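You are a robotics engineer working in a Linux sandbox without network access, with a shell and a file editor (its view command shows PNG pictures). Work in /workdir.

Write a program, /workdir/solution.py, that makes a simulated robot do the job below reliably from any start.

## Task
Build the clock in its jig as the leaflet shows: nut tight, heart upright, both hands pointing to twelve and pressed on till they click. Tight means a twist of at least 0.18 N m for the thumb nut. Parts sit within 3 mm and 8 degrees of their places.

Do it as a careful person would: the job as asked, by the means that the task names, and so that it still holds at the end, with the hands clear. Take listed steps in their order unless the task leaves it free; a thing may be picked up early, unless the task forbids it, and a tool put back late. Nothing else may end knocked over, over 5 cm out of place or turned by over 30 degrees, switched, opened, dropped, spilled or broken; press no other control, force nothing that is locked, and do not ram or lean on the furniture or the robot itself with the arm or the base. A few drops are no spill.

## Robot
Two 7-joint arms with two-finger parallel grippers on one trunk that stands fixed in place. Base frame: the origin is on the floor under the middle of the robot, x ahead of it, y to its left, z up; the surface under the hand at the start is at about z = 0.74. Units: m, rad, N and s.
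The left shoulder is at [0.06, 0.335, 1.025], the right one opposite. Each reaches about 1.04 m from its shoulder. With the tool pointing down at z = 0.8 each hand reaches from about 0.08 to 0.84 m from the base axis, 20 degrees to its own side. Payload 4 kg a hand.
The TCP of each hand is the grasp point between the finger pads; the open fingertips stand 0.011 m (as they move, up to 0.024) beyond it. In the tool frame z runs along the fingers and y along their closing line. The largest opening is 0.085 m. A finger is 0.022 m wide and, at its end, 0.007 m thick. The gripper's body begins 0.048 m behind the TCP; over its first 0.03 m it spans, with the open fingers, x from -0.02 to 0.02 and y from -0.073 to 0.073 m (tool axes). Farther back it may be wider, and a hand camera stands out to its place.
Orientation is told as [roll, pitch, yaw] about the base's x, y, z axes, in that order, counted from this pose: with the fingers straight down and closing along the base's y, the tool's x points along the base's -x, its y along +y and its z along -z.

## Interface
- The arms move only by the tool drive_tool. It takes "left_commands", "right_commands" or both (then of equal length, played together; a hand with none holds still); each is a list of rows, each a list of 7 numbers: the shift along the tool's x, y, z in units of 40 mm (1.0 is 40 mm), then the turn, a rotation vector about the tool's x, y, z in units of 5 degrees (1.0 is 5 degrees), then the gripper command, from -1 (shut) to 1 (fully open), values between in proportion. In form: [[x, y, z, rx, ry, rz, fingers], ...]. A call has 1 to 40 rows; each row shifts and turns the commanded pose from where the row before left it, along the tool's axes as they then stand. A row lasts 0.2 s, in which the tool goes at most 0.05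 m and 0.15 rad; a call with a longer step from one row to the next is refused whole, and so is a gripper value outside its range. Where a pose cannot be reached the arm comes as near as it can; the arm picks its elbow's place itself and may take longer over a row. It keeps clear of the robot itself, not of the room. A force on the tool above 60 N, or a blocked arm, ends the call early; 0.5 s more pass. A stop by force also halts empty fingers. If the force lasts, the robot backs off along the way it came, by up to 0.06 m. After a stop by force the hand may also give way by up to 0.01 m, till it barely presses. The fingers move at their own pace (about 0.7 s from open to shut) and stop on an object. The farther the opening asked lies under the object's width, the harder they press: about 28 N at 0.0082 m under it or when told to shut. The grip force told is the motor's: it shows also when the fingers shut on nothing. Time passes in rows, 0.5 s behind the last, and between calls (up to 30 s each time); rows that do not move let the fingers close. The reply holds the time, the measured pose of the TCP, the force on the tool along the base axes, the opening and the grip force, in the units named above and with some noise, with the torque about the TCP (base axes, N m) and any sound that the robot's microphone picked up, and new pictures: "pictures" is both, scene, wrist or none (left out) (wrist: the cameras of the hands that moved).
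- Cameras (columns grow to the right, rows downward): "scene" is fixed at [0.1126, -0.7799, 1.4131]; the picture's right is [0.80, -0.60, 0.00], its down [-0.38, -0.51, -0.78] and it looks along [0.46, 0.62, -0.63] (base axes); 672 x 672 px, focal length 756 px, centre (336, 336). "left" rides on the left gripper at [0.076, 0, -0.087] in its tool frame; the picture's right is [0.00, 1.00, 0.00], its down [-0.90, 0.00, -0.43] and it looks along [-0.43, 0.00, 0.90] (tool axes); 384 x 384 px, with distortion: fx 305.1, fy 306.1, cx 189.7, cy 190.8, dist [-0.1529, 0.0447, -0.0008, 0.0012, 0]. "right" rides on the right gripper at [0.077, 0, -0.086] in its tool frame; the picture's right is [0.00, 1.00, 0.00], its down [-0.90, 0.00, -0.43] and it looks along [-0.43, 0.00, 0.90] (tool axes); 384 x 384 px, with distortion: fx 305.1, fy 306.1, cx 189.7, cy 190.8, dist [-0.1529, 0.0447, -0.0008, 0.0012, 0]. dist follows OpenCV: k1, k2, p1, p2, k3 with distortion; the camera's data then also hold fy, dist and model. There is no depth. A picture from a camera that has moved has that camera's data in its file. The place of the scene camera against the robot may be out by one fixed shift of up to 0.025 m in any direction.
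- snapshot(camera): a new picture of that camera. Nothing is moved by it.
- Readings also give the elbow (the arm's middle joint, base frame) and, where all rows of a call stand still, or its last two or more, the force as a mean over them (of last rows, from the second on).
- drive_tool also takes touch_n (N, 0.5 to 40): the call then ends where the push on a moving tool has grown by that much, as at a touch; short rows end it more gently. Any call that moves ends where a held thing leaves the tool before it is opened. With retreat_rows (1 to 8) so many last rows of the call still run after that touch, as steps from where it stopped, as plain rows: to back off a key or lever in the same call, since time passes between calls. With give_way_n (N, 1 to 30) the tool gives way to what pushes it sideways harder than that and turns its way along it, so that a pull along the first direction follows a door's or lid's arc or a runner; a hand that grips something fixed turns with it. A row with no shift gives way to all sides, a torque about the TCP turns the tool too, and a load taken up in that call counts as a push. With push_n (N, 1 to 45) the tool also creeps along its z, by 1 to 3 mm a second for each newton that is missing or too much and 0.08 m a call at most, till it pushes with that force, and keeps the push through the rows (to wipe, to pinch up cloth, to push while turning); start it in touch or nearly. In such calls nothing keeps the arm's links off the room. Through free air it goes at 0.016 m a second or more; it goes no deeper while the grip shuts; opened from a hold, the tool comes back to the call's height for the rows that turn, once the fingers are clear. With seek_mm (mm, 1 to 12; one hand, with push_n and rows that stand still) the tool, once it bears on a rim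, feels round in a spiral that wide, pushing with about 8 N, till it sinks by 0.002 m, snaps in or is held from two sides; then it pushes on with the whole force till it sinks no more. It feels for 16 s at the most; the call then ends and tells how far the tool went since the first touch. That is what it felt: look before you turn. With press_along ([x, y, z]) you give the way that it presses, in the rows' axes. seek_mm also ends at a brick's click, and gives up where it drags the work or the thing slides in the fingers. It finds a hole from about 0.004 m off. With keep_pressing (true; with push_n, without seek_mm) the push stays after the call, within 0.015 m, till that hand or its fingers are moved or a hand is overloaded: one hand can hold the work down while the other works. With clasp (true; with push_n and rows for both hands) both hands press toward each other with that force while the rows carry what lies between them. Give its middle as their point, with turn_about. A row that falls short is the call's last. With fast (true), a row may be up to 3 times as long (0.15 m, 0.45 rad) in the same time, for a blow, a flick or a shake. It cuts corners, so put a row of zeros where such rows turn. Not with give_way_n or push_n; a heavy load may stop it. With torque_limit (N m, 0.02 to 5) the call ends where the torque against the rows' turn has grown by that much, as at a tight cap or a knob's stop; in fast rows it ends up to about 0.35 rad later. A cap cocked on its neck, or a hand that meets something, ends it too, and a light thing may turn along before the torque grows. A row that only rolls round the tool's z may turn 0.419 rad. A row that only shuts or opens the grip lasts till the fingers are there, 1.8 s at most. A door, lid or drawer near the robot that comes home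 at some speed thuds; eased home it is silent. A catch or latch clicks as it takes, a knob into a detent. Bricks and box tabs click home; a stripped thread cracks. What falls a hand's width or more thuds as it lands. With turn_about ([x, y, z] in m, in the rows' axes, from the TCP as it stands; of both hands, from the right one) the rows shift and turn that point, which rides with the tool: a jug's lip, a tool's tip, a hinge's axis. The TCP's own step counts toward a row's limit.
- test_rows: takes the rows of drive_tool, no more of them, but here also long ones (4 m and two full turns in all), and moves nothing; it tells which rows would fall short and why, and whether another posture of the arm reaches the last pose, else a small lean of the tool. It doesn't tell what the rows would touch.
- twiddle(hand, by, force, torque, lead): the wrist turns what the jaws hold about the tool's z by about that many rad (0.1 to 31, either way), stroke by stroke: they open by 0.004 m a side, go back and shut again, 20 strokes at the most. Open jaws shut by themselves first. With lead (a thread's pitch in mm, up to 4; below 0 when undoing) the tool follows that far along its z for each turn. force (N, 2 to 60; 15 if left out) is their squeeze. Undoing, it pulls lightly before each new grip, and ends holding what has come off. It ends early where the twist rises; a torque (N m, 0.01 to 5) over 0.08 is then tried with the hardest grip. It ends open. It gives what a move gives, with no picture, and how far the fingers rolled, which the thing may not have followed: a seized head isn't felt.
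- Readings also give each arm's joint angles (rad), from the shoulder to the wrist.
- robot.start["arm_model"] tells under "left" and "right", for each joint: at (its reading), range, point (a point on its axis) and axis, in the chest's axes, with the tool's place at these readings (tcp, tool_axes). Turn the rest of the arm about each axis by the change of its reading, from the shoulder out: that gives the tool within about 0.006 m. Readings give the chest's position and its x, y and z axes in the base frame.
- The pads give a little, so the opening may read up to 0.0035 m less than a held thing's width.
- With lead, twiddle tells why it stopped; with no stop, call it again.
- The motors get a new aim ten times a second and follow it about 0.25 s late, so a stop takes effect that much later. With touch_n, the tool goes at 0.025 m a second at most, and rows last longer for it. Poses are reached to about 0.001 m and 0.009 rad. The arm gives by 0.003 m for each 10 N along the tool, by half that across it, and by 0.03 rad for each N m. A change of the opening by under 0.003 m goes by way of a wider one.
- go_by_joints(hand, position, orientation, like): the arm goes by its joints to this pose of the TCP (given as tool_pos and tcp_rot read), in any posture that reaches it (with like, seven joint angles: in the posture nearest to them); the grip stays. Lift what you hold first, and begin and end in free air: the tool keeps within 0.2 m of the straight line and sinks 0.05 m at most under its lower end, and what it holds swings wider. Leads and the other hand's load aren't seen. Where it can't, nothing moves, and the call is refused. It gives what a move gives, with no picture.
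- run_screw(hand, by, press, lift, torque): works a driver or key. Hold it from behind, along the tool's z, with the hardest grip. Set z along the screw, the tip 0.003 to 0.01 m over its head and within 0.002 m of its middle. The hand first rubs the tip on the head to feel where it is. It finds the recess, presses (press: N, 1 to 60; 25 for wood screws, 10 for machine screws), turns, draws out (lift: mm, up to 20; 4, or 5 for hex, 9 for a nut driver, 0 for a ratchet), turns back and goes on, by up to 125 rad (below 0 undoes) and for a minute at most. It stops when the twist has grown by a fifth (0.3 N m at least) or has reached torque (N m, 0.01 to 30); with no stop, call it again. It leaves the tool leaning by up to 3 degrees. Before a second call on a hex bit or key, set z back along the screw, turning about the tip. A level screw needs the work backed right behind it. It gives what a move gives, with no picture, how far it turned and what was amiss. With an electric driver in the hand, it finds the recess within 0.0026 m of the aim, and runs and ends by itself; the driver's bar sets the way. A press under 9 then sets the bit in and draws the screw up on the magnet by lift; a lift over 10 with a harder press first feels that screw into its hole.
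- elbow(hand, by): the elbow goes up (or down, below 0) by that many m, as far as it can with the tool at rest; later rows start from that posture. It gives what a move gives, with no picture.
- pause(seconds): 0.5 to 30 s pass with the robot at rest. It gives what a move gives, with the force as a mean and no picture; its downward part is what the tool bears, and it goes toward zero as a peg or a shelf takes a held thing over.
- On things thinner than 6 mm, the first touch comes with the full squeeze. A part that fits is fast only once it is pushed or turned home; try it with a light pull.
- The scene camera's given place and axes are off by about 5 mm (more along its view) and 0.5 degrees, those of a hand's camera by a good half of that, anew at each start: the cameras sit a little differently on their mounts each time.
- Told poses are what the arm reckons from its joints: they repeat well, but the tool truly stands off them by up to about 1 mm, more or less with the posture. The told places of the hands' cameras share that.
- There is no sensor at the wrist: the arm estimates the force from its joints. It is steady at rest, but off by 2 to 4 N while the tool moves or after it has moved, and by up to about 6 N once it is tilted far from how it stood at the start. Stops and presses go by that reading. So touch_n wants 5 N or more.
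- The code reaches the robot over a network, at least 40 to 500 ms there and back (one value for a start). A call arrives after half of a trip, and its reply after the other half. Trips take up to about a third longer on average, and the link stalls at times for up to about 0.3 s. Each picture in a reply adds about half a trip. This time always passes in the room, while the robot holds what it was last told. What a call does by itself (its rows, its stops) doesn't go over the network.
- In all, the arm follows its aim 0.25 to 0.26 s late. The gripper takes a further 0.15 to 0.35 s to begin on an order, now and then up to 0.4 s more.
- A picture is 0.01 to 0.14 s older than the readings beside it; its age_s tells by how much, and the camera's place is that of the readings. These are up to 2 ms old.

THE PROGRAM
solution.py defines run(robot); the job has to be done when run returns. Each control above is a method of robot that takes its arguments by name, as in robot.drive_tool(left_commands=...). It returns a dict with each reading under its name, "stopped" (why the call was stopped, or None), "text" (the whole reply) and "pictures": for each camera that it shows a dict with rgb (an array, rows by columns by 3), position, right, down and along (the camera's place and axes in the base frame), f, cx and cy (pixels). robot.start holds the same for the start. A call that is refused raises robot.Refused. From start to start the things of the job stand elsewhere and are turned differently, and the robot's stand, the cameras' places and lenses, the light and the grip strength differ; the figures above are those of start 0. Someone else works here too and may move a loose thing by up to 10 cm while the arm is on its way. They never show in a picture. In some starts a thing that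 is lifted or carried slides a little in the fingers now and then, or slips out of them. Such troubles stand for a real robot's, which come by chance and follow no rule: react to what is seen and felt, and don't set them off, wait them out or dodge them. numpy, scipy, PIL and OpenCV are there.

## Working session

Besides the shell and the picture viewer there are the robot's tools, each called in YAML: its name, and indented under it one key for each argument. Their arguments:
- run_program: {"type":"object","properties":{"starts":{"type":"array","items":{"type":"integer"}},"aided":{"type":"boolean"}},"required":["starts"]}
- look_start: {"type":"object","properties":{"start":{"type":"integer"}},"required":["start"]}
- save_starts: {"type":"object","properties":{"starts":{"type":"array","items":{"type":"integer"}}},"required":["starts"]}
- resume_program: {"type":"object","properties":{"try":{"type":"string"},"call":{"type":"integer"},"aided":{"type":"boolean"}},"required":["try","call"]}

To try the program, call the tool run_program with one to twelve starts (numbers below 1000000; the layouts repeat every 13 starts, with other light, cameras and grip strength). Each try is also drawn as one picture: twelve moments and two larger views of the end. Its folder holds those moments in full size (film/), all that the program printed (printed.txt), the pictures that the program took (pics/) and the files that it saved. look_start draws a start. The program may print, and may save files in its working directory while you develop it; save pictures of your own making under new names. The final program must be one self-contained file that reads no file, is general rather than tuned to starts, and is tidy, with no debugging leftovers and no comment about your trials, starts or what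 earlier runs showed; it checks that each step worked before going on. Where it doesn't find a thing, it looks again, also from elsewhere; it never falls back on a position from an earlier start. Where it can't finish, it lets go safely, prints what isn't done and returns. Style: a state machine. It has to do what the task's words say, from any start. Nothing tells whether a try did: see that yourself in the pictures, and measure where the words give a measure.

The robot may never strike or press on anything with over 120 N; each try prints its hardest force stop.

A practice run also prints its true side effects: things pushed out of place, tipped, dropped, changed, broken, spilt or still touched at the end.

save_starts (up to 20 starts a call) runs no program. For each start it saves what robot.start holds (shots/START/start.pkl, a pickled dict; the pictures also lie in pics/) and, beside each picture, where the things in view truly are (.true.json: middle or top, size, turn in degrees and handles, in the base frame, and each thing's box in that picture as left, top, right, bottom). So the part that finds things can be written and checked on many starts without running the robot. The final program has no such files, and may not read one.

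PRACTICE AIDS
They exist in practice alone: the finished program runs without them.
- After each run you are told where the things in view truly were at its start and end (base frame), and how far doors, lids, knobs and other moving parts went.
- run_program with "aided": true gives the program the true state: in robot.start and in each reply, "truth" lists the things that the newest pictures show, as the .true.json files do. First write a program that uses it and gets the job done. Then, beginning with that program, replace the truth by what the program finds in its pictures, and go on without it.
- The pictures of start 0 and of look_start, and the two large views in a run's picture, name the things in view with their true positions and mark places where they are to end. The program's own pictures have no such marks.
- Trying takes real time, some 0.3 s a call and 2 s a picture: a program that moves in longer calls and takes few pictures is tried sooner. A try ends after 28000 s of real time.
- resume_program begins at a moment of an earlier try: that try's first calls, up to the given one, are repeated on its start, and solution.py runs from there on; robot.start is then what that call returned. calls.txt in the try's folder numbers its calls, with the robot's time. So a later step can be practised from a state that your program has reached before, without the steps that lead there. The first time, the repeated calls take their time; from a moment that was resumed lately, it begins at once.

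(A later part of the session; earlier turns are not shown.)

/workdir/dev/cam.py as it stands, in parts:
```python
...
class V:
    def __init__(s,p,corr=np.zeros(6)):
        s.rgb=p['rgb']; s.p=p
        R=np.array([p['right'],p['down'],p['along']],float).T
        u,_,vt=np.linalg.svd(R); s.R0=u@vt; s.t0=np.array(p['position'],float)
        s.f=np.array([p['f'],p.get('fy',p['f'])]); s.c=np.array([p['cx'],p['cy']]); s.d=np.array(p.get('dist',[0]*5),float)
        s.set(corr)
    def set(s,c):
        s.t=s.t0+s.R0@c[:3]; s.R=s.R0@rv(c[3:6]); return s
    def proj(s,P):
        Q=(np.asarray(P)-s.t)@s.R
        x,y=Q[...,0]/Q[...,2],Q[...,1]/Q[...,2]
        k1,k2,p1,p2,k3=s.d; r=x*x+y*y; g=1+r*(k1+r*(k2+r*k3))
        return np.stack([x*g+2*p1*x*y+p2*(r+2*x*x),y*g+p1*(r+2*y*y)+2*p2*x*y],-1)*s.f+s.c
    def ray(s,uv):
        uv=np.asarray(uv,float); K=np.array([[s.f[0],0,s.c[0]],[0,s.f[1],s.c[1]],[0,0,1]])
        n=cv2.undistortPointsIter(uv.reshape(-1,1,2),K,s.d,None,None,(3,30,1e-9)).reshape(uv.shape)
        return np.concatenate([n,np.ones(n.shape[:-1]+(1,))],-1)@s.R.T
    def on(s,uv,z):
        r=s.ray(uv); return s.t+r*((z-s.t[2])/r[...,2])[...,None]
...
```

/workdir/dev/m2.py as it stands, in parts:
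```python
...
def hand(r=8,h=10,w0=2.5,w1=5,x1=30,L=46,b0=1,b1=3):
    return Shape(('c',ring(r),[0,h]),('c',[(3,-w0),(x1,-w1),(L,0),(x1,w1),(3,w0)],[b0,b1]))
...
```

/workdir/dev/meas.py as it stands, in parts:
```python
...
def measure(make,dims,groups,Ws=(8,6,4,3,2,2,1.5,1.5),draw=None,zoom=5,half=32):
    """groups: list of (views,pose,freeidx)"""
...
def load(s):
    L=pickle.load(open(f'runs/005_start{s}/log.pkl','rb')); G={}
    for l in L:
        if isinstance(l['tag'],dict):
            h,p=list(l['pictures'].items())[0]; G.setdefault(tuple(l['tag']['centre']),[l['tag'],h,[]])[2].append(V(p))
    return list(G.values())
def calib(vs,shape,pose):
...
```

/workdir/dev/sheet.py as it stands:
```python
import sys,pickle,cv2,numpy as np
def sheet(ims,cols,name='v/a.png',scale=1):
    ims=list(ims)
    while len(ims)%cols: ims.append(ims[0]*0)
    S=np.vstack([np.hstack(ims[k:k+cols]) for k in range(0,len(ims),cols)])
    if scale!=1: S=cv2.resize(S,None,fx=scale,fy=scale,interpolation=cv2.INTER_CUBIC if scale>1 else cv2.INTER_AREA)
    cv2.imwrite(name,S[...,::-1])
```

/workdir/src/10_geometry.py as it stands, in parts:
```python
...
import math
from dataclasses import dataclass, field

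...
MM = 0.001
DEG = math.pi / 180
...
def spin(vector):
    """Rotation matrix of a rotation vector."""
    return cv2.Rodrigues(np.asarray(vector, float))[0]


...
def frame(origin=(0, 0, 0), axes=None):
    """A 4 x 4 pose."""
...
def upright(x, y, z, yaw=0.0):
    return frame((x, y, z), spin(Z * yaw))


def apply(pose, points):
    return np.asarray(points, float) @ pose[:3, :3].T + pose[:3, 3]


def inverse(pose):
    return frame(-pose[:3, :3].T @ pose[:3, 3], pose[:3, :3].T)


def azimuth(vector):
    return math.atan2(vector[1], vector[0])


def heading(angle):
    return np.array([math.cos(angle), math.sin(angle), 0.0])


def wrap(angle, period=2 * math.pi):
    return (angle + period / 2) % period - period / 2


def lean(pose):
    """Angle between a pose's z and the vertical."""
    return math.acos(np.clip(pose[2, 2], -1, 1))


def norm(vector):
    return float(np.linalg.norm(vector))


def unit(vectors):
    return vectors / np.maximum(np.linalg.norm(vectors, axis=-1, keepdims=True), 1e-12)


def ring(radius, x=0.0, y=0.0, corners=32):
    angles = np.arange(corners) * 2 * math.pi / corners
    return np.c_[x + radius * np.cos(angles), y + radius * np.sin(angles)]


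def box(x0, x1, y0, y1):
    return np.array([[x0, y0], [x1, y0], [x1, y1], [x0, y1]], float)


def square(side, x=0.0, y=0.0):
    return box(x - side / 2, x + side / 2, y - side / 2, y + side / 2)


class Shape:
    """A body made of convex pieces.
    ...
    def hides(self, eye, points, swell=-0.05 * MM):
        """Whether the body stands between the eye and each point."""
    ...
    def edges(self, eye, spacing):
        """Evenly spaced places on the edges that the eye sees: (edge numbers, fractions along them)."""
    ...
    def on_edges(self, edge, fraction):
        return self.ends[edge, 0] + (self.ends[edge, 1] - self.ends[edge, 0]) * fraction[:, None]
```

```bash
cd /workdir; cat > src/20_kit.py <<'EOF'

# ---------------------------------------------------------------- the kit
# Each body has its origin under its middle, z up and x toward twelve o'clock. Sizes are in mm.

def stem(outline):
    return "wood", outline, [(0, 0.75), 1.2, 9]


def lobe(side):
    points = np.vstack([ring(6, 3.3, side * 5.75, 24), [-11, 0]])
    return "red", cv2.convexHull(np.float32(points))[:, 0], [8.5, 22]


def clock_hand(paint, height, width, length):
    blade = [(3, -2.5), (0.7 * length, -width), (length, 0), (0.7 * length, width), (3, 2.5)]
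    return [(paint, ring(7.9), [0, height]), (paint, blade, [1.5, 3.3])]


def hole(outline, height):
    return "hole", outline, [height + 0.06, height + 0.1]


def hour_place(hour):
    return 80 * heading(-hour * 30 * DEG)[:2]


def jig_shape():
    pieces = [("wood", square(149), [0, 10]), ("wood", box(-36.3, -28.6, -28.6, 28.6), [10, 20]),
              ("steel", ring(2.3, -46, 0, 12), [10, 35])]
    for side in (1, -1):
        pieces.append(("wood", box(28.6, 36.3, *sorted((side * 9.7, side * 28.6))), [10, 20]))
        for end in (1, -1):
            pieces.append(("wood", box(*sorted((end * 14.3, end * 36.3)), *sorted((side * 28.6, side * 36.3))), [10, 20]))
            pieces.append(("wood", ring(8, end * 56, side * 56, 24), [10, 26]))
    return Shape(*pieces)


def dial_shape():
    holes = [hole(ring(3.9, *hour_place(h), 16) if h % 3 else square(7.95, *hour_place(h)), 10) for h in range(12)]
    return Shape(("wood", ring(100, corners=72), [0, 10]), ("yellow", ring(21), [9.5, 19.3]),
                 hole(ring(3.2, -46, 0, 16), 10), hole(ring(4.1, corners=16), 19.3), *holes)


def board_shape():
    return Shape(("wood", box(-68, 68, -90, 90), [0, 12]))


JIG, DIAL, BOARD = jig_shape(), dial_shape(), board_shape()
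MOVEMENT = Shape(("black", square(56), [0, 16.3]), ("black", box(27, 44, -8.5, 8.5), [0, 4]),
                 ("brass", ring(4, corners=12), [16, 43]), ("white", ring(2.8, corners=12), [42, 57]),
                 ("brass", ring(1.4, corners=8), [56, 62]))
NUT = Shape(("brass", ring(13, corners=12), [0, 9.3]), hole(ring(4.1, corners=16), 9.3))
SQUARE = Shape(("black", square(17.8), [8.5, 22]), stem(square(7.6)))
HEART = Shape(lobe(1), lobe(-1), stem(square(7.6)))
HOUR_HAND = Shape(*clock_hand("blue", 10, 7.75, 46), hole(ring(2.3, corners=12), 10))
MINUTE_HAND = Shape(*clock_hand("red", 12.5, 5.8, 67))


def round_peg(paint):
    return Shape((paint, ring(9.9), [8.5, 21.3, (23.3, 0.82)]), stem(ring(3.85, corners=16)))

EOF
cat > src/30_vision.py <<'EOF'

# ---------------------------------------------------------------- vision

# Paints as (log red/green, log blue/green, least and most log brightness), relative to the table.
PAINTS = {
    "table": (0.0, 0.0, -1.2, 0.5), "white": (-0.25, 0.04, -0.1, 1.0), "black": (-0.21, 0.0, -3.0, -0.35),
    "wood": (-0.04, -0.36, -0.3, 0.6), "brown": (0.1, -0.21, -1.3, -0.2), "red": (0.72, 0.03, -0.9, 0.5),
    "orange": (0.27, -0.72, -0.4, 0.6), "brass": (-0.05, -0.9, -1.0, 0.5), "yellow": (-0.21, -0.95, -0.1, 0.7),
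    "green": (-1.03, -0.5, -0.7, 0.5), "teal": (-1.2, 0.02, -0.7, 0.6), "blue": (-0.66, 0.5, -0.6, 0.6),
    "purple": (0.13, 0.66, -0.6, 0.6), "pink": (0.15, 0.18, -0.2, 0.7),
}


def paint_cost(tones, paint):
    """How unlike a paint each tone is."""
    red, blue, least, most = PAINTS[paint]
    depth = math.hypot(red, blue)
    c, s = (red / depth, blue / depth) if depth else (1.0, 0.0)
    along, across = 0.045 + 0.22 * depth, 0.045 + 0.07 * depth
    u, v, light = tones[..., 0] - red, tones[..., 1] - blue, tones[..., 2]
    return (((c * u + s * v) / along) ** 2 + ((c * v - s * u) / across) ** 2
            + ((light - np.clip(light, least, most)) / 0.1) ** 2 + 2 * math.log(along * across / 0.045 ** 2))


def gripper_shape(opening):
    """The fingers and the palm as the hand's camera sees them, in the tool frame."""
    half, tip = opening / 2 / MM, finger_tip(opening) / MM
    pieces = [("hand", box(-22, 22, -45, 45), [-90, -47])]
    for side in (1, -1):
        pieces.append(("hand", box(-11.3, 11.3, *sorted((side * (half + 0.2), side * (half + 8.5)))), [tip - 39, tip + 0.5]))
        pieces.append(("hand", box(-9, 9, *sorted((side * (half + 5), side * (half + 16)))), [tip - 40, tip - 12]))
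        pieces.append(("hand", box(-16, 16, *sorted((side * (half - 1), side * (half + 32)))), [tip - 70, tip - 33]))
        pieces.append(("hand", box(-21, 21, *sorted((side * (half + 12), side * 78))), [tip - 90, tip - 42]))
    return Shape(*pieces)


def finger_tip(opening):
    """How far the fingertips stand beyond the TCP."""
    return float(np.interp(opening, [0.0, 0.021, 0.032, 0.043, 0.054, 0.064, 0.075, 0.085],
                           [0.0240, 0.0242, 0.0236, 0.0225, 0.0207, 0.0184, 0.0153, 0.0117]))


class View:
    """A picture of a hand's camera, with the tool's pose and the correction of the camera's mount."""

    def __init__(self, picture, tool, opening, mount):
        self.rgb = np.asarray(picture["rgb"], np.float32)
        self.size = np.array(self.rgb.shape[1::-1])
        u, _, vt = np.linalg.svd(np.array([picture["right"], picture["down"], picture["along"]], float).T)
        self.told = frame(picture["position"], u @ vt)
        self.focal = np.array([picture["f"], picture.get("fy", picture["f"])], float)
        self.centre = np.array([picture["cx"], picture["cy"]], float)
        self.distortion = np.array(picture.get("dist", np.zeros(5)), float)
        self.tool, self.gripper = tool, gripper_shape(opening)
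        self.remount(mount)

    def remount(self, mount):
        self.pose = self.told @ frame(mount[:3], spin(mount[3:]))
        self.eye = self.pose[:3, 3]

    def project(self, points):
        local = (points - self.eye) @ self.pose[:3, :3]
        flat = np.clip(local[..., :2] / np.maximum(local[..., 2:], 1e-3), -2, 2)
        x, y = flat[..., 0], flat[..., 1]
        k1, k2, p1, p2, k3 = self.distortion
        r = x * x + y * y
        gain = 1 + r * (k1 + r * (k2 + r * k3))
        return np.stack([x * gain + 2 * p1 * x * y + p2 * (r + 2 * x * x),
                         y * gain + p1 * (r + 2 * y * y) + 2 * p2 * x * y], -1) * self.focal + self.centre

    def rays(self, pixels):
        pixels = np.asarray(pixels, float)
        matrix = np.array([[self.focal[0], 0, self.centre[0]], [0, self.focal[1], self.centre[1]], [0, 0, 1]])
        flat = cv2.undistortPoints(pixels.reshape(-1, 1, 2), matrix, self.distortion).reshape(pixels.shape)
        return unit(np.concatenate([flat, np.ones_like(flat[..., :1])], -1) @ self.pose[:3, :3].T)

    def at_height(self, pixels, z):
        rays = self.rays(pixels)
        return self.eye + rays * (z - self.eye[2]) / np.minimum(rays[..., 2:], -0.05)

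    def shows(self, points, others=(), border=3):
        """Whether points lie in the picture and behind neither the gripper nor the other bodies."""
        pixels = self.project(points)
        seen = ((pixels >= border) & (pixels <= self.size - 1 - border)).all(1)
        for shape, pose in ((self.gripper, self.tool), *others):
            back = inverse(pose)
            seen &= ~shape.hides(apply(back, self.eye), apply(back, points), 0.2 * MM)
        return seen

    def silhouette(self, shape, pose, paints=None):
        mask = np.zeros(self.rgb.shape[:2], np.uint8)
        for paint, corners in zip(shape.paints, shape.corners):
            if paints is None or paint in paints:
                outline = np.int32(np.round(self.project(apply(pose, corners)) * 16))
                cv2.fillConvexPoly(mask, cv2.convexHull(outline), 1, cv2.LINE_8, 4)
        return mask > 0

    @cached_property
    def free(self):
        """The pixels that the gripper leaves free."""
        return cv2.dilate(np.uint8(self.silhouette(self.gripper, self.tool)), np.ones((3, 3))) == 0

    @cached_property
    def tones(self):
        """Log chroma and log brightness of each pixel, relative to the table around it."""
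        level = np.log(cv2.GaussianBlur(self.rgb, (0, 0), 0.7) + 3)
        chroma = level[..., ::2] - level[..., 1:2]
        table = (np.abs(chroma - [0.26, -0.02]) < [0.16, 0.14]).all(2) & (level[..., 1] > math.log(70)) & self.free
        if table.sum() < 200:
            table = self.free
        table &= np.linalg.norm(chroma - np.median(chroma[table], 0), axis=2) < 0.07
        small = cv2.resize(np.dstack([level * table[..., None], table]).astype(np.float32), (48, 48),
                           interpolation=cv2.INTER_AREA)
        small = cv2.GaussianBlur(small, (0, 0), 5) + 0.02 * small.mean((0, 1))
        level = level - cv2.resize(small[..., :3] / (small[..., 3:] + 1e-9), tuple(map(int, self.size)))
        return np.dstack([level[..., 0] - level[..., 1], level[..., 2] - level[..., 1], level.max(2)])

    @cached_property
    def costs(self):
        return {paint: paint_cost(self.tones, paint) for paint in PAINTS}

    @cached_property
    def labels(self):
        return np.where(self.free, np.argmin(list(self.costs.values()), 0), -1)

    def painted(self, *paints):
        return np.isin(self.labels, [list(PAINTS).index(paint) for paint in paints])

EOF
sed -i 's/^from dataclasses import dataclass, field$/from dataclasses import dataclass, field\nfrom functools import cached_property/' src/10_geometry.py
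cat > dev/lib.py <<'EOF'
import sys,glob,pickle; sys.path.insert(0,'dev')
for f in sorted(glob.glob('src/[0-8]*.py')): exec(compile(open(f).read(),f,'exec'))
from sheet import sheet
DOWN_=np.diag([-1.,1,-1])
def mkview(l,mount=None,h=None):
    h=h or [k for k in l['pictures'] if k!='scene'][0]
    tool=frame(l[h+'_tool_pos'],Rotation.from_euler('xyz',l[h+'_tcp_rot']).as_matrix()@DOWN_)
    v=View(l['pictures'][h],tool,l[h+'_opening'],np.zeros(6) if mount is None else mount); v.hand=h; v.tag=l.get('tag'); return v
PAL=np.array([(235,215,215),(255,255,255),(0,0,0),(210,180,130),(110,60,20),(255,0,0),(255,130,0),(150,130,0),(255,255,0),(0,180,0),(0,220,220),(0,60,255),(140,0,220),(255,60,200),(90,90,120)],np.uint8)
def labelled(v): return PAL[v.labels]
EOF
cat > dev/t1.py <<'EOF'
exec(open('dev/lib.py').read())
out=[]
for s,I in ((8,(3,19)),(10,(3,20)),(11,(3,))):
    L=pickle.load(open(f'runs/005_start{s}/log.pkl','rb')); S=[l for l in L if l['tag']=='survey']
    for l in (S[2],S[6])[:len(I)]:
        v=mkview(l); out+=[v.rgb.astype(np.uint8),labelled(v)]
L=pickle.load(open('runs/003_start0/log.pkl','rb'))
v=mkview(L[32],np.load('dev/c0r.npy'));out+=[v.rgb.astype(np.uint8),labelled(v)]
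sheet(out,4)
EOF
python3 dev/t1.py
```

```text
(no output)
```

View /workdir/v/a.png

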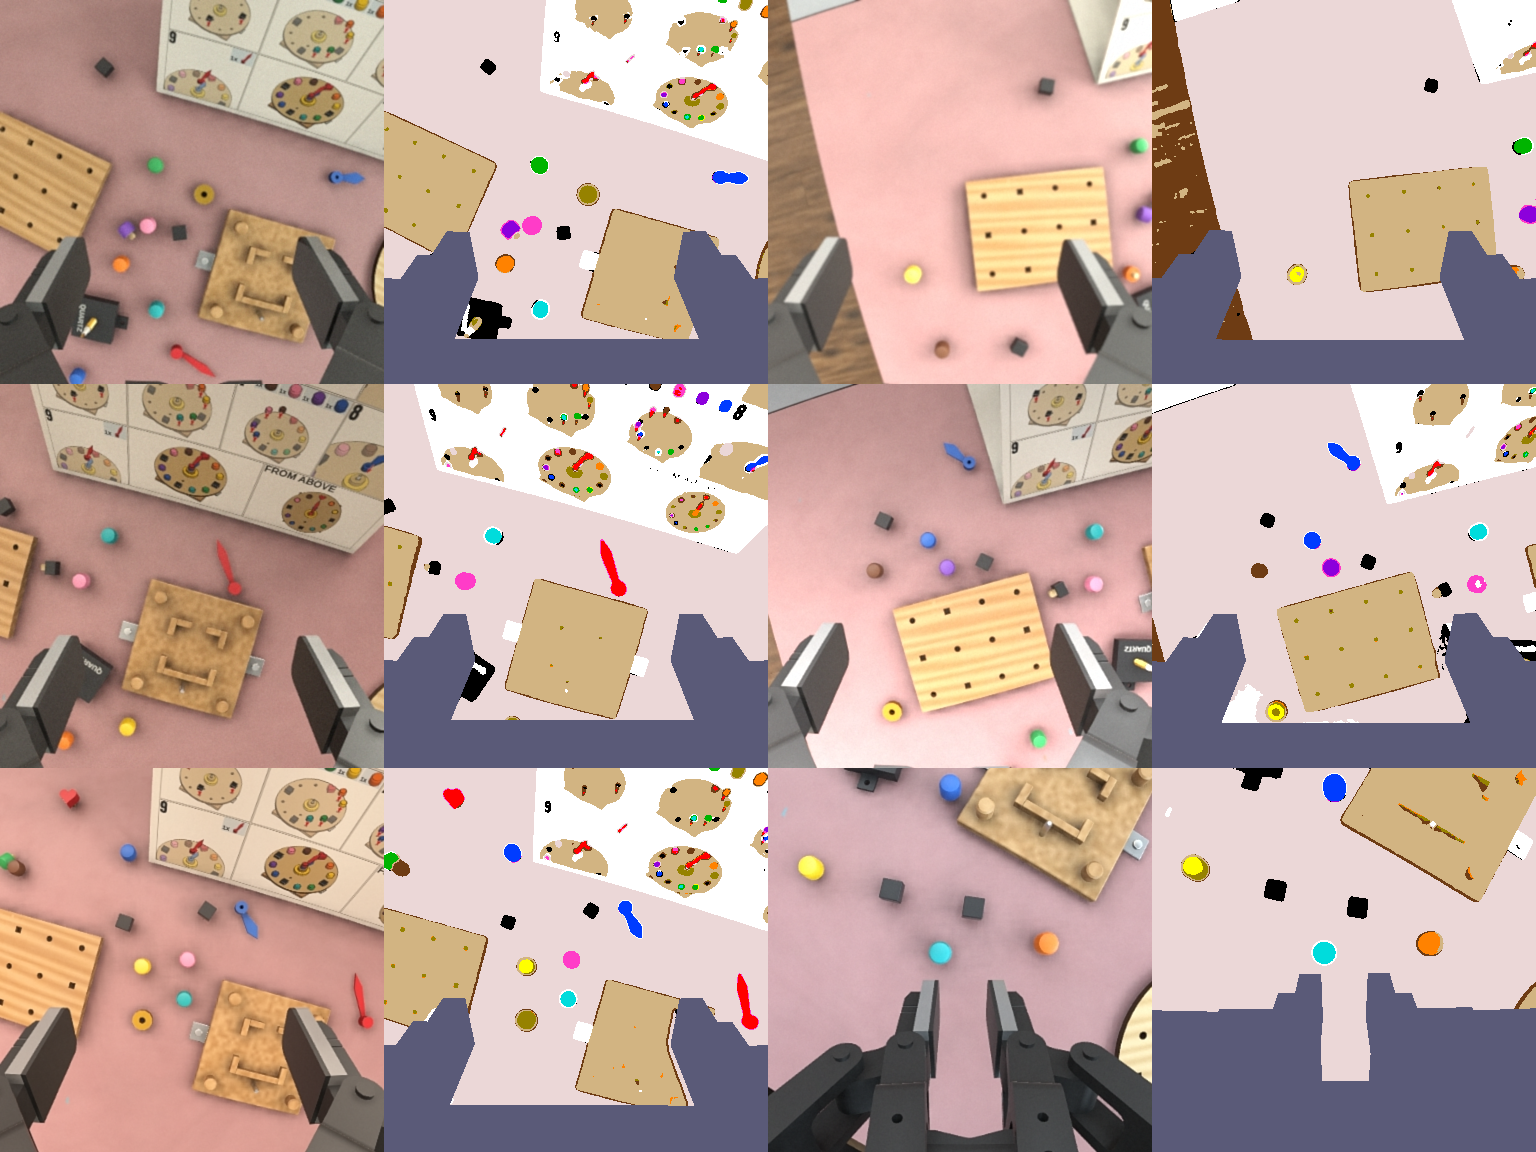

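```bash
cd /workdir; cat > src/35_fit.py <<'EOF'

def find_edges(view, shape, pose, reach, others=()):
    """Search the picture across each edge of the body, up to reach pixels to either side.

    Gives the body's edge points, the edges' normals in the picture, the pixels found and their weights.
    """
    eye = apply(inverse(pose), view.eye)
    spacing = max(1.5 * norm(eye) / view.focal[0], np.ptp(shape.points, axis=0).max() / 90)
    edge, fraction = shape.edges(eye, spacing)
    local = shape.on_edges(edge, fraction)
    seen = view.shows(apply(pose, local), others, reach + 2)
    edge, local = edge[seen], local[seen]
    if not len(edge):
        return local, np.zeros((0, 2)), np.zeros((0, 2)), np.zeros(0)
    pixels = view.project(apply(pose, local))
    step = 0.1 * MM * unit(shape.ends[edge, 1] - shape.ends[edge, 0])
    tangent = unit(view.project(apply(pose, local + step)) - pixels)
    normal = tangent[:, ::-1] * [1, -1]
    offsets = np.arange(-reach - 1.5, reach + 1.6, 0.5)
    profile = 0
    for aside in (-1, 0, 1):
        grid = np.float32(pixels[:, None] + normal[:, None] * offsets[:, None] + aside * tangent[:, None])
        profile = profile + cv2.remap(view.rgb, grid[..., 0], grid[..., 1], cv2.INTER_CUBIC) / 3
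    slope = np.linalg.norm(profile[:, 4:] - profile[:, :-4], axis=2)
    before, here, after, offsets = slope[:, :-2], slope[:, 1:-1], slope[:, 2:], offsets[3:-3]
    peaks = np.where((here >= before) & (here >= after), here, 0)
    best = np.arange(len(edge)), (peaks * np.exp(-0.5 * (offsets / reach) ** 2)).argmax(1)
    bend = np.minimum(before[best] - 2 * here[best] + after[best], -1e-6)
    offset = offsets[best[1]] + 0.5 * np.clip(0.5 * (before[best] - after[best]) / bend, -1, 1)
    return local, normal, pixels + normal * offset[:, None], np.clip((peaks[best] - 6) / 30, 0, 1)


def fit(shape, pose, views, slack, reaches=(5, 3, 2, 1.5), axes=None, others=(), mount=None):
    """Move a body until its edges lie on those in the views.

    slack is how far the pose may be out: mm along and degrees about the axes (the base's unless given).
    With mount, the camera's mount is fitted as well, in place. Gives the pose and the share of edges that agree.
    """
    axes = np.eye(3) if axes is None else axes
    pivot = apply(pose, shape.corners[0].mean(0))
    scale = np.r_[np.multiply(slack, [MM] * 3 + [DEG] * 3), np.repeat([4 * MM, 0.35 * DEG], 3) * (mount is not None)]
    loose = np.flatnonzero(scale)
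    state = np.zeros(12)
    if mount is not None:
        state[6:] = mount / scale[6:]

    def moved(state):
        change = state * scale
        if mount is not None:
            for view in views:
                view.remount(change[6:])
        return frame(pivot + axes @ change[:3], spin(axes @ change[3:6])) @ frame(-pivot) @ pose

    def misses(state):
        now = moved(state)
        return np.concatenate([((view.project(apply(now, local)) - pixels) * normal).sum(1)
                               for view, (local, normal, pixels, _) in zip(views, found)])

    for reach in reaches:
        found = [find_edges(view, shape, moved(state), reach, others) for view in views]
        strength = np.concatenate([f[3] for f in found])
        if strength.sum() < 5:
            return pose, 0.0
        miss = misses(state)
        slopes = np.array([misses(state + 1e-3 * np.eye(12)[k]) - miss for k in loose]).T / 1e-3
        step = np.zeros(len(loose))
        for _ in range(5):
            weighted = slopes.T * strength / (1 + ((miss + slopes @ step) / (0.3 * reach)) ** 2)
            step = -np.linalg.solve(weighted @ slopes + np.eye(len(loose)), weighted @ miss + state[loose])
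        state[loose] += step
    agree = float(np.mean((np.abs(misses(state)) < 0.8) * np.minimum(3 * strength, 1)))
    if mount is not None:
        mount[:] = (state * scale)[6:]
    return moved(state), agree


WARM = ("orange", "brass", "yellow")


def likeness(view, shape, pose, window=0):
    """How well the colours of a view match a small body: the overlap, 0 to 1, and the best pixel within the window."""
    paint = shape.paints[0]
    outlines = [view.project(apply(pose, corners)) for corners in shape.corners]
    margin = max(2, round(6 * MM * view.focal[0] / norm(view.eye - pose[:3, 3])))
    low = np.floor(np.vstack(outlines).min(0)).astype(int) - margin
    size = np.ceil(np.vstack(outlines).max(0)).astype(int) + margin - low
    centre = view.project(pose[:3, 3])
    if size.max() > view.size[0]:
        return 0.0, centre
    drawing = np.zeros(size[::-1], np.uint8)
    depth = [norm(apply(pose, corners.mean(0)) - view.eye) for corners in shape.corners]
    for index in np.argsort(depth)[::-1]:
        shade = {paint: 1, "wood": 2}.get(shape.paints[index], 3)
        cv2.fillConvexPoly(drawing, cv2.convexHull(np.int32((outlines[index] - low) * 16)), shade, cv2.LINE_8, 4)
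    around = (cv2.distanceTransform(np.uint8(drawing == 0), cv2.DIST_L2, 3) <= margin) & (drawing == 0)
    shift = np.float32([[1, 0, window - low[0]], [0, 1, window - low[1]]])
    own, wood, free = (cv2.warpAffine(mask, shift, tuple(map(int, size + 2 * window)))
                       for mask in (view.mask(paint), view.mask("wood"), view.mask(None)))

    def count(mask, region):
        return cv2.matchTemplate(mask, np.float32(region), cv2.TM_CCORR)

    hit = count(own, drawing == 1) + count(wood, drawing == 2) + count(free - own, drawing == 3)
    total = np.maximum(count(free, drawing > 0), 0.5 * (drawing > 0).sum()) + count(own, around)
    _, best, _, place = cv2.minMaxLoc(hit / (total + 1e-6))
    return best, centre + place - window


def rested(shape, turn, x, y, z):
    """The pose in which a body, so turned, lies on height z with its first piece over (x, y)."""
    middle = turn @ shape.corners[0].mean(0)
    return frame((x - middle[0], y - middle[1], z - (shape.points @ turn[2]).min()), turn)


def search_pose(part, views, spot, floors):
    """Find how a part lies near a spot, on one of the floors, from views of which the first looks down."""
    shape, top = part.shape, views[0]
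    trials = []
    for floor, rest in itertools.product(floors, part.rests):
        period = part.period if abs(rest[2, 2]) > 0.99 else 2 * math.pi
        for yaw in np.arange(0, max(period, 1e-3) - 1e-6, 12 * DEG):
            pose = rested(shape, spin(Z * yaw) @ rest, *spot, floor)
            score, pixel = likeness(top, shape, pose, window=part.window)
            pose[:3, 3] = top.at_height(pixel, pose[2, 3])
            trials.append((score, pose))
    trials.sort(key=lambda trial: -trial[0])
    trials = [(score + sum(likeness(view, shape, pose, window=2)[0] for view in views[1:]), pose)
              for score, pose in trials[:60]]
    trials.sort(key=lambda trial: -trial[0])
    results, tried = [], []
    for _, pose in trials:
        if len(tried) < 5 and all(part.difference(pose, other) > 28 * DEG for other in tried):
            tried.append(pose)
            pose, agree = settle(part, pose, views)
            score = np.mean([likeness(view, shape, pose)[0] for view in views])
            results.append((score + 0.3 * agree + 0.02 * (lean(pose) < DEG), score, agree, pose))
    return max(results, key=lambda result: result[0])[1:]


def settle(part, pose, views):
    """Fit a resting part freely, then set it exactly level where it nearly is."""
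    twist = 12 if part.period else 0
    pose, agree = fit(part.shape, pose, views, (3, 3, 2, 8, 8, twist), (4, 3, 2, 1.5), axes=pose[:3, :3] if not twist else None)
    for level in (0, 90 * DEG, 180 * DEG):
        if abs(lean(pose) - level) < 9 * DEG:
            middle = apply(pose, part.shape.corners[0].mean(0))
            turn = spin(unit(np.cross(Z, pose[:3, 2])) * (level - lean(pose)))
            pose = frame(middle, turn) @ frame(-middle) @ pose
            pose, agree = fit(part.shape, pose, views, (2, 2, 1, 0, 0, 8), (2, 1.5))
    return pose, agree

EOF
python3 - <<'EOF'
s=open('/workdir/src/30_vision.py').read()
s=s.replace('''        self.tool, self.gripper = tool, gripper_shape(opening)
''','''        self.tool, self.gripper, self.masks = tool, gripper_shape(opening), {}
''')
s=s.rstrip()+'''

    def mask(self, paint):
        """1 where a paint is seen, the warm paints taken as one; with None, where anything is."""
        if paint not in self.masks:
            seen = self.free if paint is None else self.painted(*WARM) if paint in WARM else self.painted(paint)
            self.masks[paint] = np.float32(seen)
        return self.masks[paint]

'''
s=s.replace('''

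def paint_cost(''','''WARM = ("orange", "brass", "yellow")


def paint_cost(''',1)
open('/workdir/src/30_vision.py','w').write(s)
s=open('/workdir/src/35_fit.py').read()
s=s.replace('WARM = ("orange", "brass", "yellow")\n\n\n','')
open('/workdir/src/35_fit.py','w').write(s)
EOF
cat >> src/20_kit.py <<'EOF'

def tipped(directions, leans):
    """The ways a part can lie: upright, and leaning by each angle toward each of its own directions."""
    return [np.eye(3)] + [spin(heading((d + 90) * DEG) * a * DEG) for a in leans for d in directions[:1 if a == 180 else None]]


@dataclass
class Part:
    name: str
    shape: Shape
    period: float       # the turn about its axis after which it looks the same; 0 if round
    rests: list
    window: int = 14

    def difference(self, one, other):
        """Angle between two poses, the part's symmetry left out."""
        tip = math.acos(np.clip(one[:3, 2] @ other[:3, 2], -1, 1))
        if not self.period:
            return tip
        return max(tip, abs(wrap(azimuth(other[:3, :3].T @ one[:3, 0]), self.period)))

EOF
cat > dev/t2.py <<'EOF'
exec(open('dev/lib.py').read())
import time,json
order=['blue','red','yellow','pink','black','teal','orange','black','brown','black','green','purple']
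TURN=2*math.pi
def mk(n):
    if n=='red': return Part(n,HEART,TURN,tipped([0,45,-45,90,-90,135,-135,180],[48,90,180]))
    if n=='black': return Part(n,SQUARE,TURN/4,tipped([0],[48,90,180]))
    if n=='thumb nut': return Part(n,NUT,TURN/12,tipped([15],[90]))
    if n=='hour hand': return Part(n,HOUR_HAND,TURN,tipped([90,-90],[90,180]),40)
    if n=='clock movement': return Part(n,MOVEMENT,TURN,tipped([],[]),20)
    return Part(n,round_peg(n),0,tipped([0],[48,90,180]))
def crop(v,shape,pose,zoom=2.5,half=32):
    loc,n,px,w=find_edges(v,shape,pose,2); uv=v.project(apply(pose,loc)); c=v.project(apply(pose,shape.points.mean(0))).round()
    M=np.array([[zoom,0,-(c[0]-half)*zoom],[0,zoom,-(c[1]-half)*zoom]],float)
    im=cv2.warpAffine(v.rgb,M,(int(2*half*zoom),)*2,flags=cv2.INTER_CUBIC).clip(0,255).astype(np.uint8)
    for u in uv: cv2.circle(im,tuple(((u-c+half)*zoom).round().astype(int)),0,(0,255,255),-1)
    return im
out=[]
for s in (8,10,11):
    L=pickle.load(open(f'runs/005_start{s}/log.pkl','rb')); G={}
    th=[t for t in json.load(open(f'shots/{s}/pics/000_scene.true.json'))['things'] if 'peg' in t['name']]
    if s==11: th.insert(6,{'centre':[0.667,0.168,0.752]})
    col={tuple(t['centre']):n for t,n in zip(th,order)}
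    for l in L:
        if isinstance(l['tag'],dict): G.setdefault(tuple(l['tag']['centre']),[]).append(l)
    g=[g for g in G.values() if g[0]['tag']['name']=='clock dial'][0]; t=g[0]['tag']; mount=np.zeros(6); t0=time.time()
    p,a=fit(DIAL,upright(*t['centre'][:2],.74,(t['yaw']+90)*DEG),[mkview(l) for l in g],(10,10,3,0,0,5),(14,10,8,5,3,2,1.5),mount=mount)
    print(s,'dial',np.round(p[:3,3]*1e3,1),a,np.round(mount*1e3,1),time.time()-t0)
    for c,g in G.items():
        t=g[0]['tag']
        if t['name']=='clock dial': continue
        part=mk(col.get(c,t['name'])); vs=[mkview(l,mount if 'right' in l['pictures'] else None) for l in g[:2]]; t0=time.time()
        sc,ag,pose=search_pose(part,vs,c[:2],[0.7397])
        print(f"  {part.name[:10]:10s} {vs[0].hand[0]}{len(vs)} iou {sc:.2f} agree {ag:.2f} lean {lean(pose)/DEG:4.0f}/{t['tilt']:3d} yaw {wrap(azimuth(pose[:3,0])-(t['yaw']+90)*DEG,part.period or 1e-3)/DEG:5.1f} low {apply(pose,part.shape.points)[:,2].min()*1e3:.1f} {time.time()-t0:.1f}s")
        if t['tilt'] or sc<0.8: out+=[crop(v,part.shape,pose) for v in vs]
sheet(out,8)
EOF
python3 dev/t2.py
```

```text
8 dial [ 674.7 -524.4  739.1] 0.9909653067588806 [-1.6  0.1 -1.2 -6.3  7.5 -5.5] 0.2581140995025635
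  blue       r1 iou 0.98 agree 1.00 lean    0/  0 yaw  -0.0 low 737.7 0.2s
  clock move r2 iou 0.86 agree 0.85 lean    0/  0 yaw   0.4 low 739.7 0.5s
  purple     r2 iou 0.91 agree 0.77 lean   90/ 90 yaw  -0.0 low 739.3 0.4s
  orange     r1 iou 0.00 agree 0.00 lean   90/  0 yaw  -0.0 low 739.7 0.2s
  green      r1 iou 0.98 agree 1.00 lean    0/  0 yaw   0.0 low 737.4 0.2s
  pink       r1 iou 0.82 agree 0.60 lean   43/  0 yaw  -0.0 low 737.5 0.2s
  teal       r1 iou 0.92 agree 0.71 lean    0/  0 yaw  -0.0 low 737.1 0.2s
  black      r2 iou 0.77 agree 0.99 lean    0/  0 yaw   0.6 low 739.3 0.4s
  thumb nut  r2 iou 0.80 agree 0.96 lean    0/  0 yaw   1.1 low 740.2 0.3s
  hour hand  r2 iou 0.90 agree 0.89 lean    0/  0 yaw   0.5 low 739.1 0.7s
  black      l2 iou 0.76 agree 0.96 lean    0/  0 yaw   0.1 low 738.1 0.4s
  red        l2 iou 0.94 agree 0.86 lean    0/  0 yaw   0.3 low 738.4 1.6s
  black      l2 iou 0.77 agree 0.73 lean    0/  0 yaw  -0.2 low 737.6 0.4s
  brown      l1 iou 0.94 agree 1.00 lean    0/  0 yaw  -0.0 low 738.4 0.2s
  yellow     l1 iou 0.73 agree 0.95 lean    0/  0 yaw  -0.0 low 738.7 0.2s
10 dial [ 568.7 -530.9  740. ] 0.9882455468177795 [ 0.3 -3.9  1.9  2.7  4.9  0.8] 0.17182707786560059
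  pink       r1 iou 0.89 agree 0.58 lean    0/  0 yaw  -0.0 low 739.0 0.2s
  teal       r1 iou 0.93 agree 0.83 lean    0/  0 yaw  -0.0 low 736.9 0.2s
  clock move r2 iou 0.85 agree 0.72 lean    0/  0 yaw   0.2 low 740.3 0.5s
  orange     r1 iou 0.97 agree 0.90 lean    0/  0 yaw   0.0 low 738.3 0.2s
  yellow     r1 iou 0.92 agree 1.00 lean    0/  0 yaw  -0.0 low 739.9 0.2s
  black      l2 iou 0.78 agree 0.80 lean   90/ 90 yaw   0.0 low 739.0 0.4s
  green      l1 iou 0.97 agree 1.00 lean    0/  0 yaw  -0.0 low 735.4 0.2s
  hour hand  l2 iou 0.91 agree 0.94 lean    0/  0 yaw   0.5 low 738.4 0.8s
  black      l2 iou 0.76 agree 0.78 lean    0/  0 yaw   0.5 low 738.6 0.4s
  red        l2 iou 0.96 agree 0.89 lean    0/  0 yaw  -1.1 low 738.2 1.7s
  purple     l1 iou 0.95 agree 0.59 lean    0/  0 yaw  -0.0 low 738.5 0.2s
  blue       l1 iou 0.97 agree 1.00 lean    0/  0 yaw   0.0 low 735.7 0.2s
  black      l2 iou 0.74 agree 0.77 lean    0/  0 yaw   0.1 low 739.4 0.4s
  brown      l1 iou 0.93 agree 1.00 lean    0/  0 yaw  -0.0 low 737.3 0.2s
  thumb nut  l2 iou 0.80 agree 0.96 lean    0/  0 yaw  -1.8 low 738.8 0.3s
11 dial [ 513.7 -548.7  739.3] 0.9919354915618896 [4.5 0.7 1.6 3.4 3.1 0.2] 0.18911314010620117
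  blue       r1 iou 0.98 agree 1.00 lean    0/  0 yaw   0.0 low 738.2 0.2s
  black      r2 iou 0.72 agree 0.94 lean    0/  0 yaw   0.4 low 740.3 0.4s
  yellow     r1 iou 0.91 agree 0.98 lean    0/  0 yaw  -0.0 low 739.2 0.2s
  thumb nut  r2 iou 0.49 agree 0.98 lean    0/  0 yaw   0.1 low 740.7 0.3s
  pink       r1 iou 0.67 agree 0.80 lean    0/  0 yaw  -0.0 low 739.8 0.2s
  brown      r2 iou 0.00 agree 0.16 lean   48/  0 yaw  -0.0 low 740.2 0.4s
  teal       r1 iou 0.90 agree 0.92 lean    0/  0 yaw  -0.0 low 737.2 0.2s
  hour hand  r2 iou 0.93 agree 0.91 lean    0/  0 yaw   0.5 low 740.6 0.7s
  green      l2 iou 0.00 agree 0.00 lean    0/  0 yaw   0.0 low 739.7 0.3s
  red        l2 iou 0.94 agree 0.95 lean    0/  0 yaw   0.1 low 738.0 1.7s
  black      l1 iou 0.02 agree 0.36 lean   90/  0 yaw  37.5 low 739.6 0.3s
  purple     l2 iou 0.00 agree 0.92 lean   44/ 49 yaw   0.0 low 737.5 0.4sTraceback (most recent call last):
  File "/workdir/dev/t2.py", line 33, in <module>
    sc,ag,pose=search_pose(part,vs,c[:2],[0.7397])
               ~~~~~~~~~~~^^^^^^^^^^^^^^^^^^^^^^^^
  File "src/35_fit.py", line 120, in search_pose
    score, pixel = likeness(top, shape, pose, window=part.window)
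                   ~~~~~~~~^^^^^^^^^^^^^^^^^^^^^^^^^^^^^^^^^^^^^^
  File "src/35_fit.py", line 95, in likeness
    for mask in (view.mask(paint), view.mask("wood"), view.mask(None)))
                 ~~~~~~~~~^^^^^^^
  File "src/30_vision.py", line 133, in mask
    seen = self.free if paint is None else self.painted(*WARM) if paint in WARM else self.painted(paint)
                                                                                     ~~~~~~~~~~~~^^^^^^^
  File "src/30_vision.py", line 128, in painted
    return np.isin(self.labels, [list(PAINTS).index(paint) for paint in paints])
                                 ~~~~~~~~~~~~~~~~~~^^^^^^^
ValueError: 'round peg' is not in list
```

```bash
cd /workdir; cat > dev/m3.py <<'EOF'
exec(open('dev/meas.py').read())
L=pickle.load(open('runs/005_start10/log.pkl','rb')); c=np.array([0.3,-3.9,1.9,2.7,4.9,0.8])*1e-3
A=[(h,V(p,c if h=='right' else np.zeros(6))) for l in L[1:] for h,p in l['pictures'].items()]
vs=[v for h,v in A if h=='left' and (abs(v.proj([.63,.155,.75])-[190,150])<110).all()]
print(len(vs))
def board(a=68,b=90,t=12,dx=45,dy=45,r=3.9):
    ps=[('w',box(-a,a,-b,b),[0,t])]
    for i in (-1,0,1):
        for j in (-1.5,-.5,.5,1.5): ps.append(('k',ring(r,i*dx,j*dy,12),[t+.06,t+.1]))
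    return Shape(*ps)
cc=calib(vs,board(),upright(.63,.155,.74,0))
for v in vs: v.set(cc)
o=measure(board,dict(a=68,b=90,t=12,dx=45,dy=45,r=3.9),[(vs,upright(.63,.155,.74,0),[0,1,5])],zoom=1.2,half=170)
sheet(o[:3],3)
# leaflet corners from scene pictures
for s,pts in ((0,[(389,251),(596,390),(472,77)]),(2,[(357,181),(515,390),(461,5),(672,230)]),(9,[(153,374),(328,258),(28,139),(240,68)]),(4,[(191,350),(322,199),(50,157),(231,32)])):
    v=V(pickle.load(open(f'shots/{s}/start.pkl','rb'))['pictures']['scene'])
    a,b=v.on(pts[0],.74),v.on(pts[1],.74); r=v.ray(pts[2]); t=v.t+r*(a[1]-v.t[1])/r[1]
    print(s,a.round(3),b.round(3),t.round(3),math.degrees(math.atan2(t[0]-a[0],t[2]-a[2])))
EOF
python3 dev/m3.py
```

```text
2
calib [-0.7  5.5 -0.1 22.3 -9.2 -1.   6.3  3.   5.4 -3.   0.   1.2] 0.276
{'a': 69.2, 'b': 89.65, 't': 12.34, 'dx': 49.28, 'dy': 45.64, 'r': 3.6} mad 0.129
    [635.2 159.1 740. ] yaw 0.1 lean 0.0
0 [0.807 0.011 0.74 ] [ 0.811 -0.404  0.74 ] [0.956 0.011 0.995] 30.25717833261005
2 [0.83  0.164 0.74 ] [ 0.84 -0.25  0.74] [0.979 0.164 1.006] 29.243090753616432
9 [0.795 0.142 0.74 ] [ 0.77  -0.244  0.74 ] [0.929 0.142 0.999] 27.43338950048075
4 [0.814 0.011 0.74 ] [ 0.81  -0.406  0.74 ] [0.971 0.011 0.999] 31.15438625745109
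```

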